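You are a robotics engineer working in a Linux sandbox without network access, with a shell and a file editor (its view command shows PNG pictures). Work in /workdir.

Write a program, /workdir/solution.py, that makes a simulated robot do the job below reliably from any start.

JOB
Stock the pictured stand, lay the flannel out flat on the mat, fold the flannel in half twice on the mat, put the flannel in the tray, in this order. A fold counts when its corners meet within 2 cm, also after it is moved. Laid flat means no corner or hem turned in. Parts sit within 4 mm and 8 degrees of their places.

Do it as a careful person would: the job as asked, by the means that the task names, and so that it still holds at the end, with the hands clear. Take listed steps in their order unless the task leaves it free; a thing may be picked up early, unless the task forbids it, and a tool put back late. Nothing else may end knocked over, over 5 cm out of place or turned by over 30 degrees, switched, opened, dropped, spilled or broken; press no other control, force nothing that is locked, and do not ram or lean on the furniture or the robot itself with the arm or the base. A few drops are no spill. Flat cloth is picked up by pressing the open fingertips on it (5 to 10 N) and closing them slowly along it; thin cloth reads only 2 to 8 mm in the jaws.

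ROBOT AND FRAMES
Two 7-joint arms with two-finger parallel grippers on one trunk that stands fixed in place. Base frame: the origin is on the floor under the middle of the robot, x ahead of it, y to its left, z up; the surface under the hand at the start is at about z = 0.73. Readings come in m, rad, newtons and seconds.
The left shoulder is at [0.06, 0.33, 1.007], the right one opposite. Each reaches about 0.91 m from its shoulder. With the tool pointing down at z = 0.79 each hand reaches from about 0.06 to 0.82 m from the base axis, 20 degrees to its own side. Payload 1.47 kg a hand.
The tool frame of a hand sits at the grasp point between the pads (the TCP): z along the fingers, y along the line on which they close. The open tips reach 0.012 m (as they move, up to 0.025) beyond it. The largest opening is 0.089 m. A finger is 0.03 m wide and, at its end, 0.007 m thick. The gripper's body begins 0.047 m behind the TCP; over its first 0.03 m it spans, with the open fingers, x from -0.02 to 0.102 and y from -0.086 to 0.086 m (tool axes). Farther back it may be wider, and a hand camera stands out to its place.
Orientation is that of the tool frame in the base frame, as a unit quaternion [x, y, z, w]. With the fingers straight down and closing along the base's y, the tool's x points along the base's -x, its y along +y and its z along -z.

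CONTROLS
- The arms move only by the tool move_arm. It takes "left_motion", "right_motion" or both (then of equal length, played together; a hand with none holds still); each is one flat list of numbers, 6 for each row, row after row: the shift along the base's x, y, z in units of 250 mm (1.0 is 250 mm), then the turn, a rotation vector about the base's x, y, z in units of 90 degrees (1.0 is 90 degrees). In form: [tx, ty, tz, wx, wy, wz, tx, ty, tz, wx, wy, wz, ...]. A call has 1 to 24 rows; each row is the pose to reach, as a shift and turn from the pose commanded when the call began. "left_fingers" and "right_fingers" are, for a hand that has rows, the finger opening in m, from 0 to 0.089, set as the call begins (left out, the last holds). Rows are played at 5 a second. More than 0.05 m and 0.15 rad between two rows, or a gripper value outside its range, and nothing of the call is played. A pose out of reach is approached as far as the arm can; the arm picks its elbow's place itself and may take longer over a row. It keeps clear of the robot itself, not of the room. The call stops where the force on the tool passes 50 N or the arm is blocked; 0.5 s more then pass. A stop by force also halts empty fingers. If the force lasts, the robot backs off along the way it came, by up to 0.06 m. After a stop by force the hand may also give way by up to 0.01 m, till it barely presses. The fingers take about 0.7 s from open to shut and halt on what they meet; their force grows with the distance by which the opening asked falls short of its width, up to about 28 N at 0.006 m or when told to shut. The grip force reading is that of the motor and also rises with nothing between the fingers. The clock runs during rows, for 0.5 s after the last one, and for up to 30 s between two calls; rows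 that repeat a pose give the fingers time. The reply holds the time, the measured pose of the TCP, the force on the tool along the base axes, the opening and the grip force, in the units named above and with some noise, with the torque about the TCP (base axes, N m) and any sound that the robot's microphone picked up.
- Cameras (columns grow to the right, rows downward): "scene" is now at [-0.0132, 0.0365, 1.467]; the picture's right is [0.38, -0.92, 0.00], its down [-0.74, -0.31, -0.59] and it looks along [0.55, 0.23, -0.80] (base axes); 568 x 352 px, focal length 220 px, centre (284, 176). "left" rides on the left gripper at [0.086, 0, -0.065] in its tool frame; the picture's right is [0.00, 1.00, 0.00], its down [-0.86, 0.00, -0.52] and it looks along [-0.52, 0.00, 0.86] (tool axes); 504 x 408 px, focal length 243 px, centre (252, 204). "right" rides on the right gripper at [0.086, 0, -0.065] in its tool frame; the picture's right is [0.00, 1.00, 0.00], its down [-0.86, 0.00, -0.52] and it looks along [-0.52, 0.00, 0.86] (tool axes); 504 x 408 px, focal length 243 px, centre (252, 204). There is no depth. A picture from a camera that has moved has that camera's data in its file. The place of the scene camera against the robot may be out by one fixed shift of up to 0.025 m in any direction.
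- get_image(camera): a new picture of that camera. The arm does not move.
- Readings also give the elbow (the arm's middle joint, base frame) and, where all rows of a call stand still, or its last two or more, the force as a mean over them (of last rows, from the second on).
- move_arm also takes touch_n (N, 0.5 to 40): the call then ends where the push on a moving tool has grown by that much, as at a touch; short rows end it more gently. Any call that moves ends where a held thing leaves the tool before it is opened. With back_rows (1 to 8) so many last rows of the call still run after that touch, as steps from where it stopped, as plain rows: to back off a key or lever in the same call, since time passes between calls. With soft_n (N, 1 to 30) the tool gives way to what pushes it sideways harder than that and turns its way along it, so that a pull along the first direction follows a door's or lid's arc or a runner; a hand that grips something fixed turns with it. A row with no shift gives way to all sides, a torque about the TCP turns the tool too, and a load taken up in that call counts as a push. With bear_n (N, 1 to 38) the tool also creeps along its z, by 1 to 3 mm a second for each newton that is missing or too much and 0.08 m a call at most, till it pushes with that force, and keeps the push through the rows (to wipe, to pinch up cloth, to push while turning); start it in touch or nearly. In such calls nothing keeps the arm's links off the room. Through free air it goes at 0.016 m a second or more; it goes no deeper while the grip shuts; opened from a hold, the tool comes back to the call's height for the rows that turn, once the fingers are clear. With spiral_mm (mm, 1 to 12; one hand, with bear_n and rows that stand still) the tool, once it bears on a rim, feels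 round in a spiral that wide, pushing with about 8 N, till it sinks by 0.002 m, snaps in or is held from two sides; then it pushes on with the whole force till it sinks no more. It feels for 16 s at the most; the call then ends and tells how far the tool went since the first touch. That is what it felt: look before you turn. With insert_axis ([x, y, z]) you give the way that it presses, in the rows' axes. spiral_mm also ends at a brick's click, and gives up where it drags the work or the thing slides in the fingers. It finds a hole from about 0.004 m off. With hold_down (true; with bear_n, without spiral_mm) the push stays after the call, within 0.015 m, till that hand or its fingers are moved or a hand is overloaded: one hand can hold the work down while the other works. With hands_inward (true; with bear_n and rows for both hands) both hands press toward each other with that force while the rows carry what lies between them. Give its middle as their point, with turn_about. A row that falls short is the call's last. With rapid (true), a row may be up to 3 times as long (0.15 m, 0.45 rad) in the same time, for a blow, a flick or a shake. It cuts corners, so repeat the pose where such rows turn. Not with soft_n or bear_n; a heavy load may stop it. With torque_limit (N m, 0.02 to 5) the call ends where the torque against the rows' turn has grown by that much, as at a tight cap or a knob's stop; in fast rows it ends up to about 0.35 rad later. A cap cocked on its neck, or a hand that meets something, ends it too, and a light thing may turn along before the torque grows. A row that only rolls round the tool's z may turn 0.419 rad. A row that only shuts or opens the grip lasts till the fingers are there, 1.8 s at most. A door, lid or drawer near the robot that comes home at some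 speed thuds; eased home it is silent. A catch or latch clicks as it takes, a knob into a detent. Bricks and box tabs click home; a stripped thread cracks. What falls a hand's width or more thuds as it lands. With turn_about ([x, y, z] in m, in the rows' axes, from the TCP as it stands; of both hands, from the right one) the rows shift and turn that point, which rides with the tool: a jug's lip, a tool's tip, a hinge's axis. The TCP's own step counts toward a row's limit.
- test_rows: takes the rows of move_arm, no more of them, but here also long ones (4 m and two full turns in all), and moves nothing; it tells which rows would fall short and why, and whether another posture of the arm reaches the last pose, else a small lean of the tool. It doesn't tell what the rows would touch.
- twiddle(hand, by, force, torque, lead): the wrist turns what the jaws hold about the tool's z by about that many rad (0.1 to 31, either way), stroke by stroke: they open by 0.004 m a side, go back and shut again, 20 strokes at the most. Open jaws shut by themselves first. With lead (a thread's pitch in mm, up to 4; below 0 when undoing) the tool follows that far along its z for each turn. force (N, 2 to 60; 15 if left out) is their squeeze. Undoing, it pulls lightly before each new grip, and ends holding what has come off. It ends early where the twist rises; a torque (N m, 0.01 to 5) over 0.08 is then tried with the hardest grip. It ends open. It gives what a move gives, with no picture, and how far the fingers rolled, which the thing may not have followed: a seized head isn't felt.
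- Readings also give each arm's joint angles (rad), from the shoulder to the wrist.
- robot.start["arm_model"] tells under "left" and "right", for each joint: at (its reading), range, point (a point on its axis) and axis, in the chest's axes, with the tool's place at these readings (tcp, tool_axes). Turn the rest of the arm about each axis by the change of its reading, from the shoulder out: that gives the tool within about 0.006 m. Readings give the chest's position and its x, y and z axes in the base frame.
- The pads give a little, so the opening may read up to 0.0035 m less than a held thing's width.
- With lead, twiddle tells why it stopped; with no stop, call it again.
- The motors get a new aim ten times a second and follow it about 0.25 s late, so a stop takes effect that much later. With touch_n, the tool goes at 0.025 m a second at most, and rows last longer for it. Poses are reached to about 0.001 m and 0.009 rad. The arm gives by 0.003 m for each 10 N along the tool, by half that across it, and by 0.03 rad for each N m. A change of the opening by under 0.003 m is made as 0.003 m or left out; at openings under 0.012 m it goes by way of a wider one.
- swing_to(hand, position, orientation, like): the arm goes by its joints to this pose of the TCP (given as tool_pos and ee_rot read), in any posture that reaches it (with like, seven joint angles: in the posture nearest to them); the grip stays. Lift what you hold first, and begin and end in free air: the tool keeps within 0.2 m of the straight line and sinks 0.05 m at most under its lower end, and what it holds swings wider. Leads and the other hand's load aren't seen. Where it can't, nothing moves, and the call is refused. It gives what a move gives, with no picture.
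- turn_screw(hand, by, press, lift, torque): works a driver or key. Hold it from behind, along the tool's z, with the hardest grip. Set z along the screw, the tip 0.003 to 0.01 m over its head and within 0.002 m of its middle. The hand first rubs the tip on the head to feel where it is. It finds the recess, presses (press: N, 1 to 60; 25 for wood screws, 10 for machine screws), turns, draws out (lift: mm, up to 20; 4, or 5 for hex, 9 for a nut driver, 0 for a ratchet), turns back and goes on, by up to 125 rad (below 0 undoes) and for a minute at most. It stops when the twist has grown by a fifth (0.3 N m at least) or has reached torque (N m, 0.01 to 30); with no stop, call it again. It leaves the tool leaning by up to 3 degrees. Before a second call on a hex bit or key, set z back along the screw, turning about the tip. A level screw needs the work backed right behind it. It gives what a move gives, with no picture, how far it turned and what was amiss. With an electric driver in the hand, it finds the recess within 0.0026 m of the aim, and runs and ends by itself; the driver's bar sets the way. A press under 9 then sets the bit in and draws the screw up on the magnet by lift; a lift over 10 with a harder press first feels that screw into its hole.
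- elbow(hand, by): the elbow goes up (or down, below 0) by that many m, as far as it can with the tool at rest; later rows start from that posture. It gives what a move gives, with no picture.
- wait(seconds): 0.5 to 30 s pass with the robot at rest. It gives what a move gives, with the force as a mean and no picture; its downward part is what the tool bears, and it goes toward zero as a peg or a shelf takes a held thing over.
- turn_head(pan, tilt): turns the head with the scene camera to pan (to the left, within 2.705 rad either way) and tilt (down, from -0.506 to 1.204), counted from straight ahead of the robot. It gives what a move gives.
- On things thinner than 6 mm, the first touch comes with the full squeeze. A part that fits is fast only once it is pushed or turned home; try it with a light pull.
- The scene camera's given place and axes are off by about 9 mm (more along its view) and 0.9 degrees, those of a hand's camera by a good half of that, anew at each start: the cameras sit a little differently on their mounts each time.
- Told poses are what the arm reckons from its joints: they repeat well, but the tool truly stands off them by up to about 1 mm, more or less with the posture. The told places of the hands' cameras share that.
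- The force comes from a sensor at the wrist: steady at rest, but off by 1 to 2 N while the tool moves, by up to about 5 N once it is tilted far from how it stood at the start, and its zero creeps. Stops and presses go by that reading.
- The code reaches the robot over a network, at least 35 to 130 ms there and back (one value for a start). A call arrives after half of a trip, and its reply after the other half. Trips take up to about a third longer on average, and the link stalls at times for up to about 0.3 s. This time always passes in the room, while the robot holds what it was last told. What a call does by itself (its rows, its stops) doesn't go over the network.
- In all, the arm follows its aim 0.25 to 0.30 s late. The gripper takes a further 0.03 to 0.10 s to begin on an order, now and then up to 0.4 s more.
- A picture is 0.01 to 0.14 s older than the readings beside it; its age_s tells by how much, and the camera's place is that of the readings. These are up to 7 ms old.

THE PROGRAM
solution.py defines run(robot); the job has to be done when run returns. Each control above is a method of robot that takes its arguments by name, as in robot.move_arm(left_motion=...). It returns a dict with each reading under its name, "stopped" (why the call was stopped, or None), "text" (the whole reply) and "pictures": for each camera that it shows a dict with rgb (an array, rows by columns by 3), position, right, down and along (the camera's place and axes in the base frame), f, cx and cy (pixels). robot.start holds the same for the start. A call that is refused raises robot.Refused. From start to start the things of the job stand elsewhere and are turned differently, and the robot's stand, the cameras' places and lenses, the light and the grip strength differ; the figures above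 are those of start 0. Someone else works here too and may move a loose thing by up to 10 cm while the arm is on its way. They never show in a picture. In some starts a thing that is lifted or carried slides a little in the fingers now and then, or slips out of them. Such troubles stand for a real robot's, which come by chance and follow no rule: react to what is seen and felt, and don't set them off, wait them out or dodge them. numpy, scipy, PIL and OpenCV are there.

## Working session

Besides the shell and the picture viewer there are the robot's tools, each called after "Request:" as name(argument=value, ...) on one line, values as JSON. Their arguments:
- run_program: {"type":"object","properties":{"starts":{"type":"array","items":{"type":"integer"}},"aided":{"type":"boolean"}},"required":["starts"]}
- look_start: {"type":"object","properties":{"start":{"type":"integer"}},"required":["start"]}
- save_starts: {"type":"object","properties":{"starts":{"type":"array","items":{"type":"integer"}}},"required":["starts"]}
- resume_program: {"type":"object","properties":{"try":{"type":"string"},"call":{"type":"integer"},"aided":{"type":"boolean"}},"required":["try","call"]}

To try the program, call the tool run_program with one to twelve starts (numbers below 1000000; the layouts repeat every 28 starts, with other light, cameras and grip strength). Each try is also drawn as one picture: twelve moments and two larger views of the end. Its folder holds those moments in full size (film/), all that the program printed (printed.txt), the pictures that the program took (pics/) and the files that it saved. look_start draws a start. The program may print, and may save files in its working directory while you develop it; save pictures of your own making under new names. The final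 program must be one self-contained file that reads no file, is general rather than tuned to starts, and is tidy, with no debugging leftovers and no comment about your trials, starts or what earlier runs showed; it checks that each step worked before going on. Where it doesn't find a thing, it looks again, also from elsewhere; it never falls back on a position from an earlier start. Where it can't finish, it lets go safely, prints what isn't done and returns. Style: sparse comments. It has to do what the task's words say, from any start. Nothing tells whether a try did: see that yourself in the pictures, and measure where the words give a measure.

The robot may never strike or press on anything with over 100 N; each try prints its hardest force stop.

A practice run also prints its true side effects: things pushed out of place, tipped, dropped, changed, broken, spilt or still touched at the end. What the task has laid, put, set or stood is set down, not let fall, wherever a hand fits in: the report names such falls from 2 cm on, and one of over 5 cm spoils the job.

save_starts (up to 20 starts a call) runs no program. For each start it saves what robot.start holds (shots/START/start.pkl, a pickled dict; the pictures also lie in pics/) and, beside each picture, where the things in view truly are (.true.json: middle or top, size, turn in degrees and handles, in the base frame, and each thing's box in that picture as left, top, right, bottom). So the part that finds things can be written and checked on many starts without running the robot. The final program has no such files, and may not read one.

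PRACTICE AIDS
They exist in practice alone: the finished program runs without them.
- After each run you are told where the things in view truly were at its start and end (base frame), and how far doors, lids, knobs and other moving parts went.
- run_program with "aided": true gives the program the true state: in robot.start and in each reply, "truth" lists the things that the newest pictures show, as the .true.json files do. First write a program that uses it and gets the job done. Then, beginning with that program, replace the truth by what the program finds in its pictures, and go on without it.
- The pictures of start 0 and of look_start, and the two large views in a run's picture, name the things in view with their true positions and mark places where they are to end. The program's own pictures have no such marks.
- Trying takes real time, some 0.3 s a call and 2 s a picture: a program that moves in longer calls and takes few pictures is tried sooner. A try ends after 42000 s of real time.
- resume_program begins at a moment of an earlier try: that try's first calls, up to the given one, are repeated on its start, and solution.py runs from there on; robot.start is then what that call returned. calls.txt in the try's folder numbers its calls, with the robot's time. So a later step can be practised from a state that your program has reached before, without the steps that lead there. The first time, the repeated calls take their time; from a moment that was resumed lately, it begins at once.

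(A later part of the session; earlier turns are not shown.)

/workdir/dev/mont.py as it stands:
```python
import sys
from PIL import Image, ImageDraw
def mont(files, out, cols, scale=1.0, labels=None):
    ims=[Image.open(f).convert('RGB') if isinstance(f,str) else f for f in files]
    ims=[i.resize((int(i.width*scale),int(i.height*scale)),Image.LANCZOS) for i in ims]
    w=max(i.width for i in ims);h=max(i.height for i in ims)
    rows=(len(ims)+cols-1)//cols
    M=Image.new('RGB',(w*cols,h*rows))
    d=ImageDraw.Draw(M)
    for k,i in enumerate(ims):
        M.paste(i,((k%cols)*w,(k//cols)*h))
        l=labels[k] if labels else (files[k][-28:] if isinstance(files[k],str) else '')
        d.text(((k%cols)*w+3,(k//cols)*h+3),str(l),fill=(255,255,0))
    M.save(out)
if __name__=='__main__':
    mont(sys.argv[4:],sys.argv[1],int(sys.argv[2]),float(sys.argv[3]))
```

View /workdir/view/a.png

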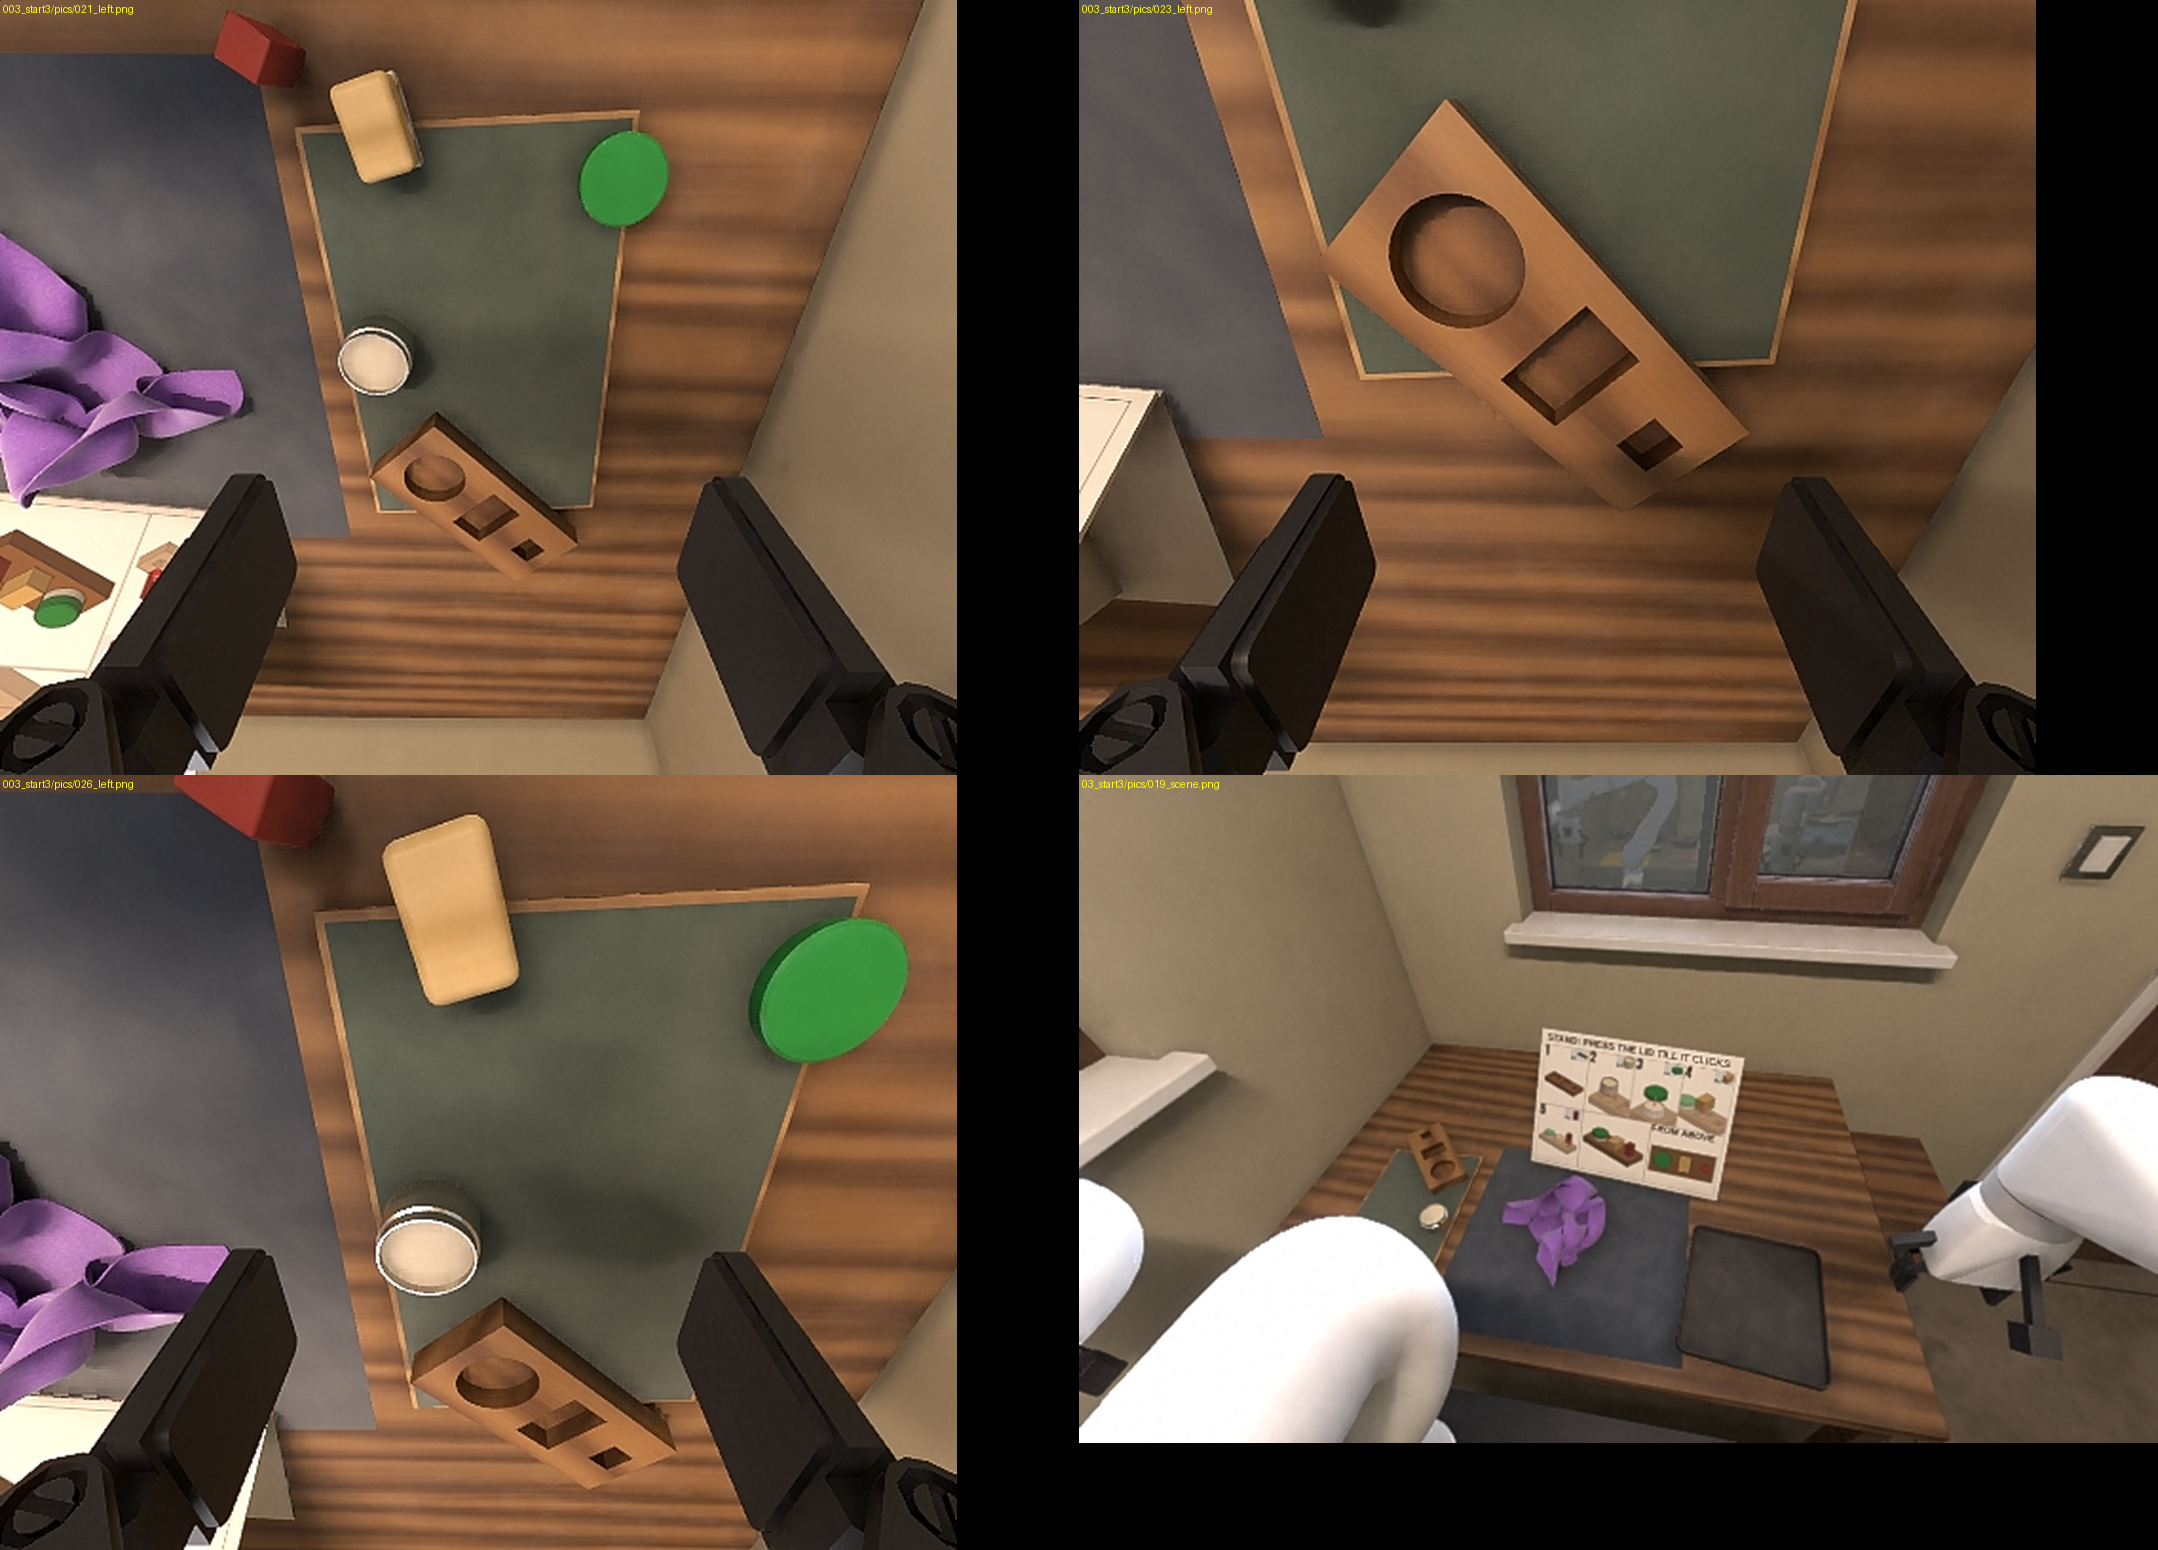

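```bash
cd /workdir; python3 - <<'E'
import json,sys,numpy as np
sys.path.insert(0,'dev')
from mont import mont
from PIL import Image, ImageDraw
import pickle
ims=[];lab=[]
for s in range(28):
    st=pickle.load(open(f'shots/{s}/start.pkl','rb')); p=st['pictures']['right']
    t=[t for t in json.load(open(f'shots/{s}/pics/000_right.true.json'))['things'] if t['name']=='flannel'][0]
    c=np.array(t['centre']); oc=np.array(t['own_corners'])
    print(s,t['lies_open'],np.round((oc-[c[0],c[1],0.73])*1000).astype(int).tolist())
    import cv2
    n=300; g=(np.arange(n)-n/2)*0.0011
    X=c[0]-g[:,None]+0*g[None,:];Y=c[1]-g[None,:]+0*g[:,None]
    P=np.stack([X,Y,0*X+0.745],-1)-p['position']
    z=P@p['along'];u=p['cx']+p['f']*(P@p['right'])/z;v=p['cy']+p['f']*(P@p['down'])/z
    im=Image.fromarray(cv2.remap(p['rgb'],u.astype('f'),v.astype('f'),cv2.INTER_LINEAR));d=ImageDraw.Draw(im)
    for k,q in enumerate(oc):
        q=p['position']+(q-p['position'])*(0.745-p['position'][2])/(q[2]-p['position'][2])
        x=n/2-(q[1]-c[1])/0.0011;y=n/2-(q[0]-c[0])/0.0011
        d.ellipse([x-3,y-3,x+3,y+3],outline=(255,255,0));d.text((x+4,y),str(k),fill=(255,255,0))
    ims.append(im);lab.append(s)
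mont(ims,'view/a.png',7,0.95,lab)
E
```

```text
0 0.3 [[-133, -13, 1], [-68, -42, 1], [84, -55, 1], [7, 136, 1]]
1 0.19 [[-113, 43, 9], [-70, -19, 1], [49, -89, 6], [64, 102, 2]]
2 0.28 [[-133, -7, 3], [-74, -47, 1], [66, -65, 1], [18, 130, 1]]
3 0.21 [[-126, -8, 5], [-65, -40, 1], [91, -44, 1], [-9, 128, 1]]
4 0.27 [[-131, 22, 1], [-83, -29, 1], [75, -76, 1], [50, 117, 2]]
5 0.28 [[-131, 33, 10], [-90, -19, 1], [26, -81, 1], [45, 117, 1]]
6 0.2 [[-131, -3, 5], [-71, -35, 1], [88, -50, 1], [23, 126, 2]]
7 0.32 [[-135, 42, 1], [-85, -12, 1], [69, -94, 1], [61, 126, 1]]
8 0.21 [[-119, 42, 16], [-84, -9, 1], [67, -86, 1], [71, 115, 3]]
9 0.18 [[-108, 46, 15], [-76, -16, 1], [70, -73, 1], [61, 113, 1]]
10 0.3 [[-124, 64, 16], [-80, 5, 1], [41, -110, 1], [84, 113, 1]]
11 0.19 [[-121, 23, 15], [-69, -30, 1], [93, -60, 1], [20, 110, 5]]
12 0.2 [[-93, 65, 10], [-80, -10, 1], [63, -82, 1], [47, 115, 1]]
13 0.26 [[-120, 65, 15], [-91, -16, 1], [39, -85, 1], [55, 106, 1]]
14 0.25 [[-129, 8, 5], [-79, -27, 1], [67, -80, 1], [47, 113, 2]]
15 0.19 [[-120, 15, 14], [-70, -38, 1], [87, -50, 1], [18, 118, 1]]
16 0.2 [[-122, -8, 1], [-64, -42, 1], [90, -37, 1], [-5, 125, 1]]
17 0.3 [[-122, 49, 6], [-87, -8, 1], [49, -98, 1], [88, 115, 1]]
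18 0.2 [[-97, 63, 1], [-75, -13, 1], [61, -84, 1], [70, 100, 1]]
19 0.2 [[-118, 53, 5], [-77, -6, 1], [61, -85, 1], [74, 95, 1]]
20 0.19 [[-118, 17, 20], [-65, -32, 1], [77, -77, 1], [7, 116, 3]]
21 0.2 [[-123, -9, 12], [-66, -43, 1], [95, -42, 3], [22, 125, 2]]
22 0.27 [[-133, 45, 4], [-79, -23, 3], [58, -83, 1], [41, 110, 1]]
23 0.28 [[-144, 19, 15], [-90, -42, 1], [78, -72, 1], [67, 134, 1]]
24 0.28 [[-104, 74, 15], [-90, -7, 1], [41, -94, 1], [61, 119, 6]]
25 0.19 [[-114, 39, 13], [-81, -21, 1], [62, -77, 1], [41, 112, 7]]
26 0.18 [[-121, -3, 3], [-67, -27, 1], [62, -65, 10], [3, 108, 21]]
27 0.24 [[-128, -6, 1], [-66, -35, 1], [88, -59, 1], [17, 131, 1]]
```

View /workdir/view/a.png

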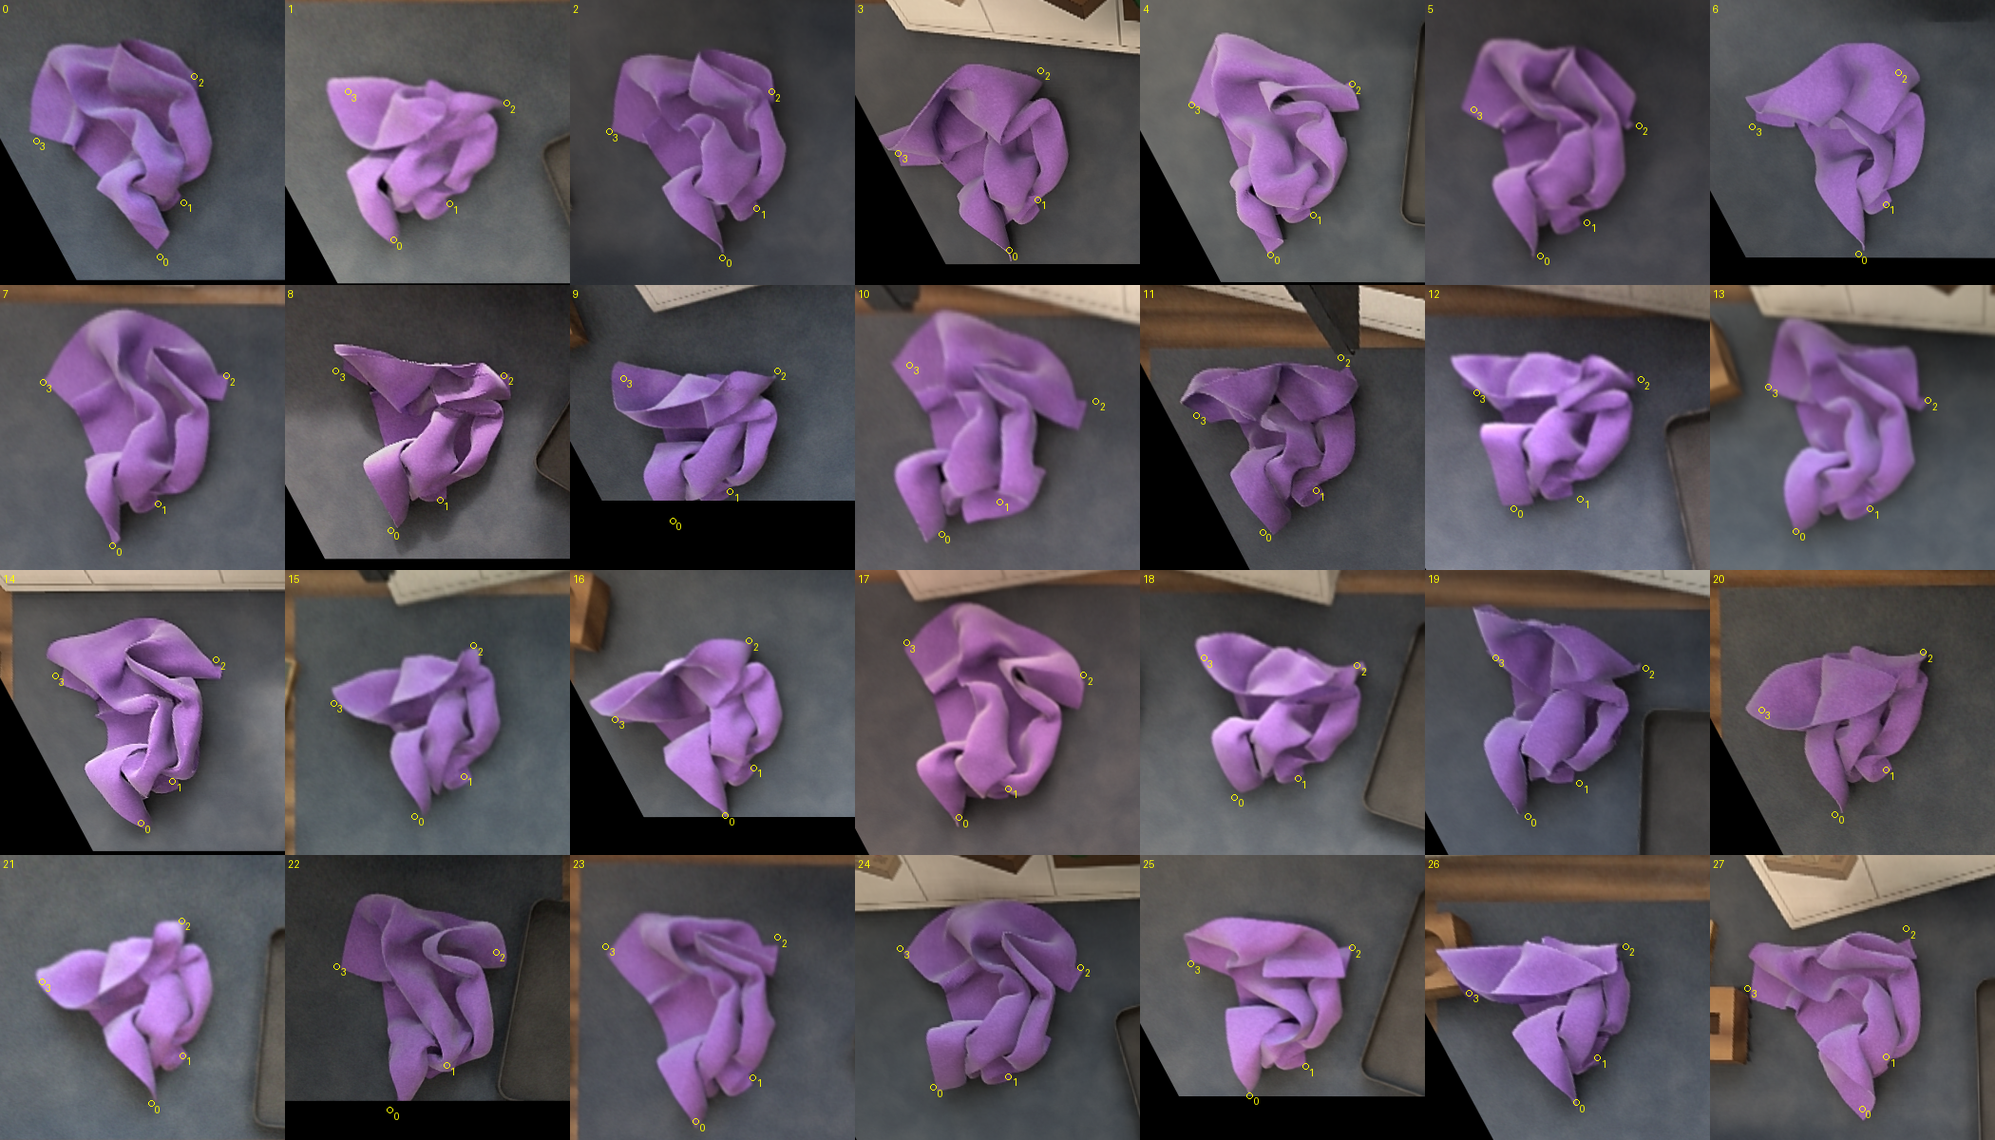

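```bash
cd /workdir; cat > dev/base0.py <<'E'
import numpy as np, cv2, pickle, time
from scipy.spatial.transform import Rotation as Rot
np.set_printoptions(precision=4, suppress=True, linewidth=150)
def down(yaw=0.0):
    return Rot.from_euler('z', yaw) * Rot.from_quat([0, 1, 0, 0])
def rx(a): return Rot.from_euler('x', a)
def ry(a): return Rot.from_euler('y', a)
def rz(a): return Rot.from_euler('z', a)
A = np.array
class Bot:
    def __init__(s, robot):
        s.r = robot; s.last = robot.start; s.n = 0
    def pos(s, h): return np.array(s.last[h + '_tool_pos'])
    def rot(s, h): return Rot.from_quat(s.last[h + '_ee_rot'])
    def force(s, h): return np.array(s.last[h + '_wrist_force'])
    def gap(s, h): return s.last[h + '_finger_gap']
    def path(s, paths, step=0.045, turn=0.13, fingers=None, **kw):
        """paths: {hand: [(p, R), ...]} equal lengths"""
        cur = {h: (s.pos(h), s.rot(h)) for h in paths}
        base = dict(cur)
        poses = {h: [] for h in paths}
        for i in range(len(next(iter(paths.values())))):
            seg = {}
            n = 1
            for h in paths:
                p, R = paths[h][i]
                p = cur[h][0] if p is None else A(p, float); R = cur[h][1] if R is None else R
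                d = p - cur[h][0]; w = (R * cur[h][1].inv()).as_rotvec()
                seg[h] = d, w, p, R
                n = max(n, int(np.ceil(max(np.linalg.norm(d) / step, np.linalg.norm(w) / turn))))
            for h in paths:
                d, w, p, R = seg[h]
                poses[h] += [(cur[h][0] + d * k / n, Rot.from_rotvec(w * k / n) * cur[h][1]) for k in range(1, n + 1)]
                cur[h] = p, R
        N = len(next(iter(poses.values())))
        for i in range(0, N, 24):
            a = {}
            for h in paths:
                rows = [np.r_[(p - base[h][0]) / 0.25, (R * base[h][1].inv()).as_rotvec() / (np.pi / 2)] for p, R in poses[h][i:i + 24]]
                a[h + '_motion'] = [float(x) for x in np.ravel(rows)]
                if fingers is not None and i == 0: a[h + '_fingers'] = float(fingers[h] if isinstance(fingers, dict) else fingers)
                base[h] = poses[h][i:i + 24][-1]
            s.last = s.r.move_arm(**a, **kw)
            if s.last['stopped']:
                print('STOP', s.last['stopped']); break
        return s.last
    def go(s, h, p=None, R=None, **kw): return s.path({h: [(p, R)]}, **kw)
    def still(s, hs, n=3, fingers=None, **kw):
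        a = {}
        for h in ([hs] if isinstance(hs, str) else hs):
            a[h + '_motion'] = [0.0] * 6 * n
            if fingers is not None: a[h + '_fingers'] = float(fingers)
        s.last = s.r.move_arm(**a, **kw)
        if s.last['stopped']: print('STOP', s.last['stopped'])
        return s.last
    def pic(s, cam, name=None):
        r = s.r.get_image(camera=cam)
        p = r['pictures'][cam]
        s.truth = {t['name']: t for t in r.get('truth', [])}
        if name: pickle.dump({**p, 'truth': s.truth, 'state': {k: v for k, v in s.last.items() if k not in ('pictures', 'truth')}}, open(name + '.pkl', 'wb'))
        return p
    def fl(s, tag=''):
        t = s.truth.get('flannel')
        if t: print(tag, 'flannel', t['own_corners'], t['lies_open'], t['top_z'], {k: v for k, v in t.items() if k not in ('name', 'own_corners', 'lies_open', 'top_z', 'box', 'corners', 'centre')})
        return A(t['own_corners']) if t else None
    def rep(s, h, tag=''):
        print(tag, h, s.pos(h), 'F', s.force(h), 'gap', s.gap(h), s.last[h + '_finger_force'], 't', s.last['t'])
E
cat dev/base0.py > solution.py; cat >> solution.py <<'E'

def run(robot):
    b = Bot(robot)
    t0 = time.time()
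    b.pic('right'); C = b.fl()
    c = C[0] + [0.02, 0.0, 0]
    b.path({'right': [([c[0], c[1], 0.83], down())], 'left': [([0.35, 0.58, 0.95], down())]}, fingers={'right': 0.05, 'left': 0.089})
    b.pic('right')
    b.go('right', [c[0], c[1], 0.765]); b.rep('right')
    b.go('right', [c[0], c[1], 0.74], touch_n=4); b.rep('right'); print(b.last['text'][:200])
    b.pic('right')
    b.still('right', 6, fingers=0.0, bear_n=6); b.rep('right'); print(b.last['text'][:200])
    b.pic('right')
    b.go('right', [c[0], c[1], 0.85]); b.rep('right')
    b.pic('right'); b.fl()
    b.go('right', [0.42, 0.2, 1.22]); b.rep('right')
    b.go('left', [0.42, 0.50, 1.0], rx(-0.9) * down(-np.pi / 2)); b.rep('left')
    b.pic('left'); b.fl()
    b.pic('scene')
    for a in (0.8, 1.6):
        b.go('right', None, down(a)); b.pic('left'); b.fl()
    print('real', time.time() - t0)
E
```

```text
(no output)
```

Request:
run_program(starts=[3], aided=true)

```text
start 3: the program ran to its end; ended at 21 s after 18 calls; force stops 0; side effects: purple cloth is still touched; picture: runs/004_start3/film.png
truly, at the start (base frame, m): polishing stand middle [0.586, 0.549, 0.751], turned 43.0 degrees; wax tin middle [0.429, 0.472, 0.756], turned -113.0 degrees; buffing block middle [0.282, 0.49, 0.759], turned 106.0 degrees; rouge bar middle [0.247, 0.432, 0.757], turned 57.0 degrees; wax tin lid middle [0.31, 0.637, 0.745], turned 153.0 degrees; flannel middle [0.465, 0.219, 0.754], its own corners [[0.339, 0.211, 0.735], [0.4, 0.179, 0.731], [0.556, 0.175, 0.731], [0.456, 0.347, 0.731]], 21% lying open; mat top [0.45, 0.195, 0.73], turned -90.0 degrees; cloth tray top [0.372, -0.139, 0.734], turned -96.0 degrees; leaflet middle [0.692, 0.118, 0.863], turned -97.0 degrees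; tray middle [0.372, -0.139, 0.741], turned -96.0 degrees
truly, at the end (base frame, m): polishing stand middle [0.586, 0.549, 0.751], turned 43.0 degrees; wax tin middle [0.429, 0.472, 0.756], turned -113.0 degrees; buffing block middle [0.282, 0.49, 0.759], turned 106.0 degrees; rouge bar middle [0.247, 0.432, 0.757], turned 57.0 degrees; wax tin lid middle [0.31, 0.637, 0.745], turned 153.0 degrees; flannel middle [0.423, 0.22, 0.892], its own corners [[0.391, 0.182, 1.081], [0.382, 0.223, 0.798], [0.523, 0.173, 0.731], [0.345, 0.225, 0.849]], 12% lying open; mat top [0.45, 0.195, 0.73], turned -90.0 degrees; cloth tray top [0.372, -0.139, 0.734], turned -96.0 degrees; polishing board middle [0.442, 0.546, 0.735], turned -87.0 degrees; leaflet middle [0.692, 0.118, 0.863], turned -97.0 degrees
 flannel [[0.339, 0.211, 0.735], [0.4, 0.179, 0.731], [0.556, 0.175, 0.731], [0.456, 0.347, 0.731]] 0.21 0.822 {}
 right [0.3591 0.2109 0.7646] F [ 0.   0.  -0.1] gap 0.05 0.0 t 4.2
STOP stopped in row 1 (right hand): the force on the tool changed by as much as was asked; the commanded pose now lies on the row's line, as far along as the tool got
 right [0.3595 0.2116 0.7545] F [0.1 0.  0.8] gap 0.05 0.5 t 5.6
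t: 5.6
left_tool_pos: [0.3494, 0.5803, 0.9504]
left_ee_rot: [0.0, 1.0, -0.002, 0.0]
left_wrist_force: [0.4, 0.3, 0.0]
left_moment: [-0.04, 0.06, 0.0]
left_finger_gap: 0.0888
left_finger_force: 0.0
lef
 right [0.359  0.2126 0.7559] F [-0.1 -0.1  6.2] gap 0.002 22.2 t 8.3
t: 8.3
left_tool_pos: [0.3494, 0.5803, 0.9504]
left_ee_rot: [0.0, 1.0, -0.002, 0.0]
left_wrist_force: [0.2, 0.2, 0.1]
left_mean force: [0.23, 0.23, 0.04]
left_moment: [-0.03, 0.03, 0.0]
left_finger_ga
 right [0.3585 0.2102 0.8451] F [-0.1  0.1 -0.2] gap 0.002 21.8 t 10.3
 flannel [[0.339, 0.21, 0.832], [0.4, 0.175, 0.731], [0.56, 0.175, 0.731], [0.465, 0.351, 0.732]] 0.23 0.865 {}
 right [0.3997 0.2015 1.0954] F [ 0.1  0.3 -0.3] gap 0.002 21.9 t 12.6
 left [0.4202 0.5004 0.9998] F [-0.9  0.4  1.2] gap 0.0888 0.1 t 16.9
 flannel [[0.38, 0.202, 1.082], [0.411, 0.237, 0.8], [0.527, 0.166, 0.731], [0.507, 0.194, 0.855]] 0.11 1.113 {}
 flannel [[0.385, 0.188, 1.083], [0.386, 0.222, 0.8], [0.527, 0.166, 0.731], [0.406, 0.332, 0.861]] 0.12 1.113 {}
 flannel [[0.391, 0.182, 1.081], [0.385, 0.223, 0.798], [0.523, 0.173, 0.731], [0.348, 0.222, 0.849]] 0.12 1.111 {}
real 110.49453043937683
```

```bash
cd /workdir; ls runs/004_start3/pics/*.png; python3 dev/mont.py view/a.png 3 1.2 $(ls runs/004_start3/pics/*.png | tail -n +5)
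```

```text
runs/004_start3/pics/000_left.png
runs/004_start3/pics/000_right.png
runs/004_start3/pics/000_scene.png
runs/004_start3/pics/001_right.png
runs/004_start3/pics/003_right.png
runs/004_start3/pics/007_right.png
runs/004_start3/pics/009_right.png
runs/004_start3/pics/011_right.png
runs/004_start3/pics/015_left.png
runs/004_start3/pics/016_scene.png
runs/004_start3/pics/018_left.png
runs/004_start3/pics/020_left.png
```

View /workdir/view/a.png

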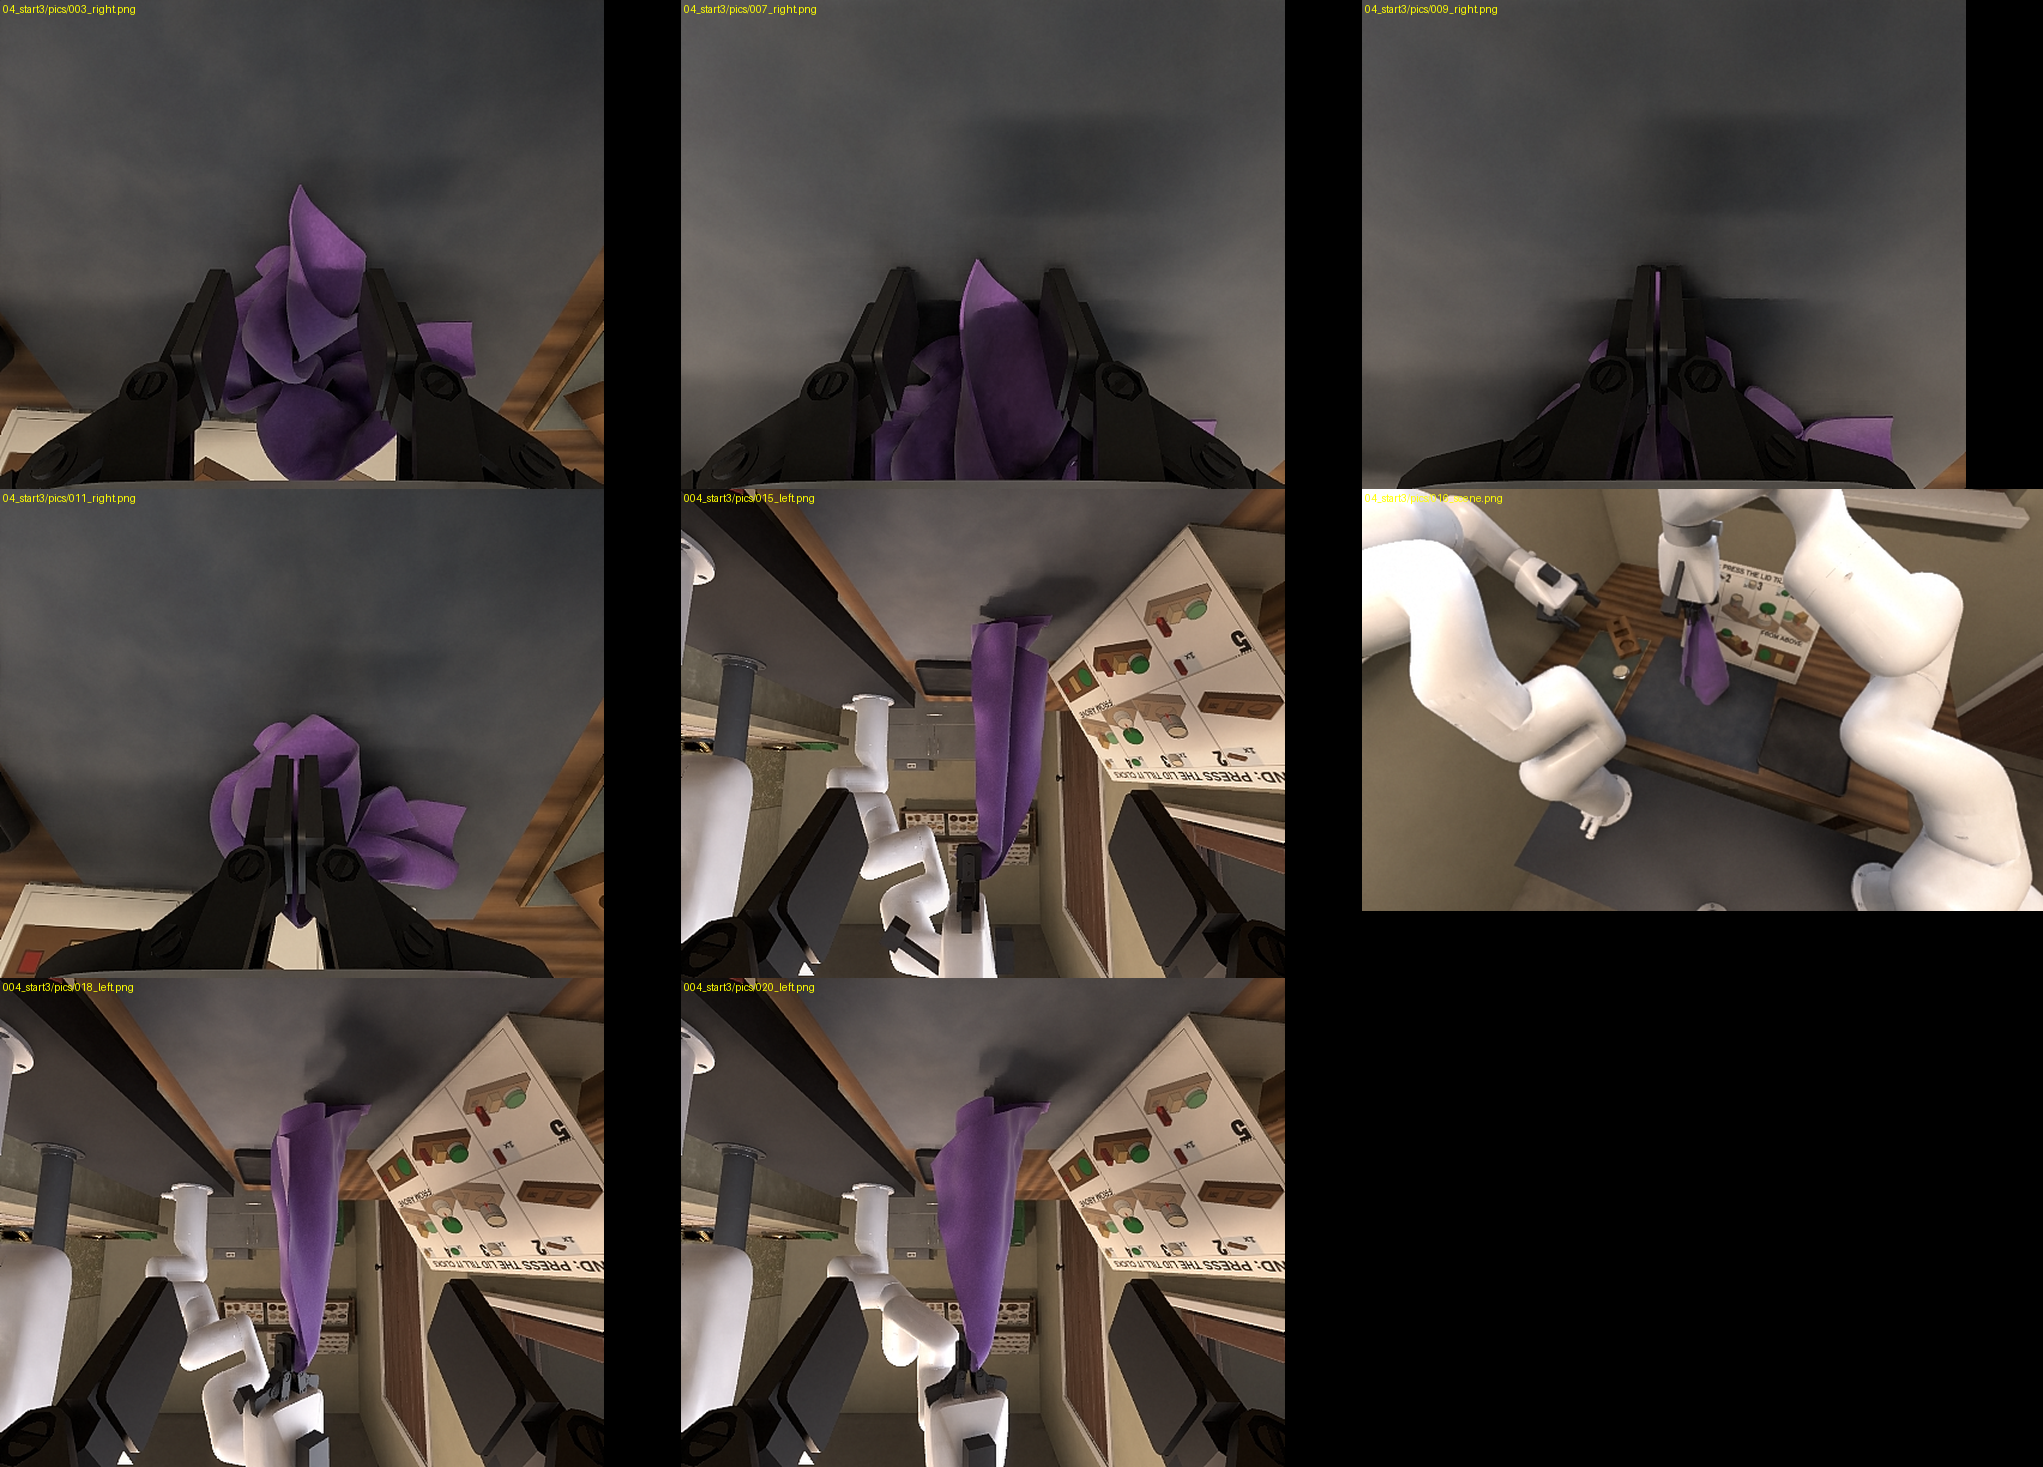

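View /workdir/runs/004_start3/film.png

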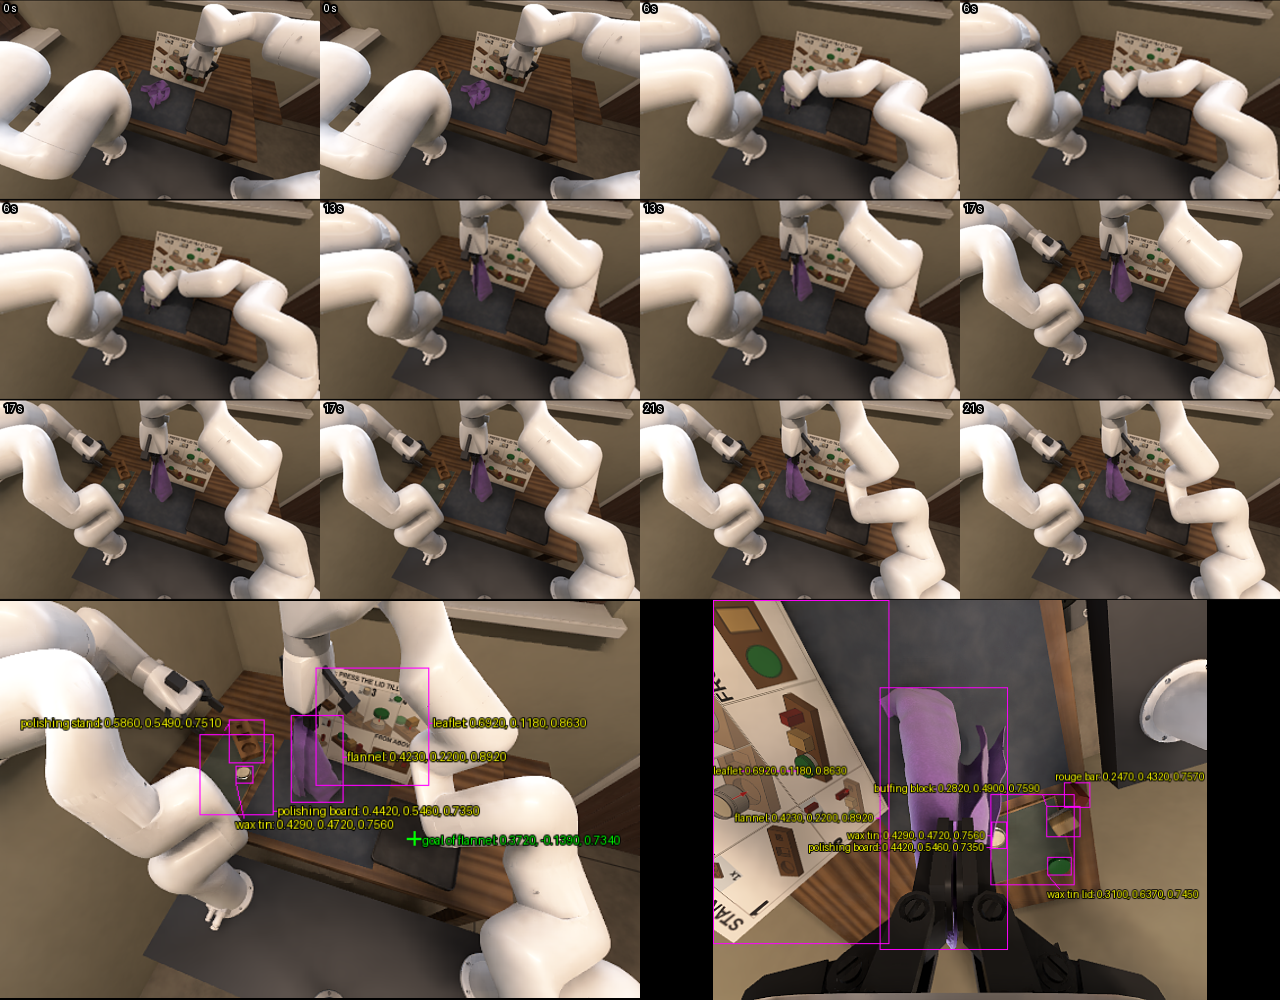

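```bash
cd /workdir; cat > dev/exp_cloth.py <<'E'

def yaw_out(d):
    return np.arctan2(-d[1], -d[0])

def pinch(b, hs, pts, yaws, op=0.04, n=6):
    b.path({h: [([p[0], p[1], 0.81], down(y)), ([p[0], p[1], 0.762], down(y))] for h, p, y in zip(hs, pts, yaws)}, fingers=op)
    b.still(hs, 3, bear_n=n)
    for h in hs: b.rep(h, 'pressed')
    b.still(hs, 5, fingers=0.0, bear_n=n)
    for h in hs: b.rep(h, 'shut')

def run(robot):
    b = Bot(robot)
    t0 = time.time()
    b.pic('right'); C = b.fl(); cen = A(b.truth['flannel']['centre'])
    b.go('left', [0.33, 0.55, 0.95], down(-0.8))
    d = (C[0] - cen)[:2]; d /= np.linalg.norm(d)
    pinch(b, ['right'], [C[0][:2] - 0.018 * d], [yaw_out(d)], 0.05)
    b.path({'right': [(b.pos('right') + [0, 0, 0.03], None), ([0.33, cen[1] - 0.11, 0.80], down(0.6))]})
    b.go('left', [cen[0] - 0.02, cen[1] + 0.12, 0.92], down(-1.3))
    b.pic('left'); C = b.fl(); cen = A(b.truth['flannel']['centre'])
    d = (C[3] - cen)[:2]; d /= np.linalg.norm(d)
    pinch(b, ['left'], [C[3][:2] - 0.018 * d], [yaw_out(d)], 0.05)
    b.go('left', b.pos('left') + [0, 0, 0.04])
    y = 0.22
    def both(x, z, w, a): return {'left': ([x, y + w / 2, z], down(-a)), 'right': ([x, y - w / 2, z], down(a))}
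    def path(L, **k):
        P = [both(*l) for l in L]
        return b.path({h: [p[h] for p in P] for h in P[0]}, **k)
    path([(0.45, 1.09, 0.24, 1.2)]); b.rep('left'); b.rep('right')
    b.pic('scene'); b.fl()
    for w in (0.26, 0.27, 0.28):
        path([(0.45, 1.09, w, 1.2)]); b.rep('left'); b.rep('right')
    b.pic('scene'); b.fl()
    path([(0.53, 1.09, 0.275, 1.2), (0.50, 1.03, 0.275, 1.2), (0.42, 0.92, 0.275, 1.0), (0.33, 0.82, 0.275, 0.9), (0.27, 0.77, 0.275, 0.8), (0.26, 0.76, 0.275, 0.8)], step=0.03)
    b.rep('left'); b.rep('right')
    b.still(['left', 'right'], 2, fingers=0.04)
    path([(0.26, 0.86, 0.3, 0.8)])
    b.path({'left': [([0.33, 0.55, 0.95], down(-0.8))], 'right': [([0.42, 0.2, 1.05], down())]}, fingers=0.089)
    b.pic('right'); b.fl()
    print('real', time.time() - t0)
E
cat dev/base0.py dev/exp_cloth.py > solution.py
```

```text
(no output)
```

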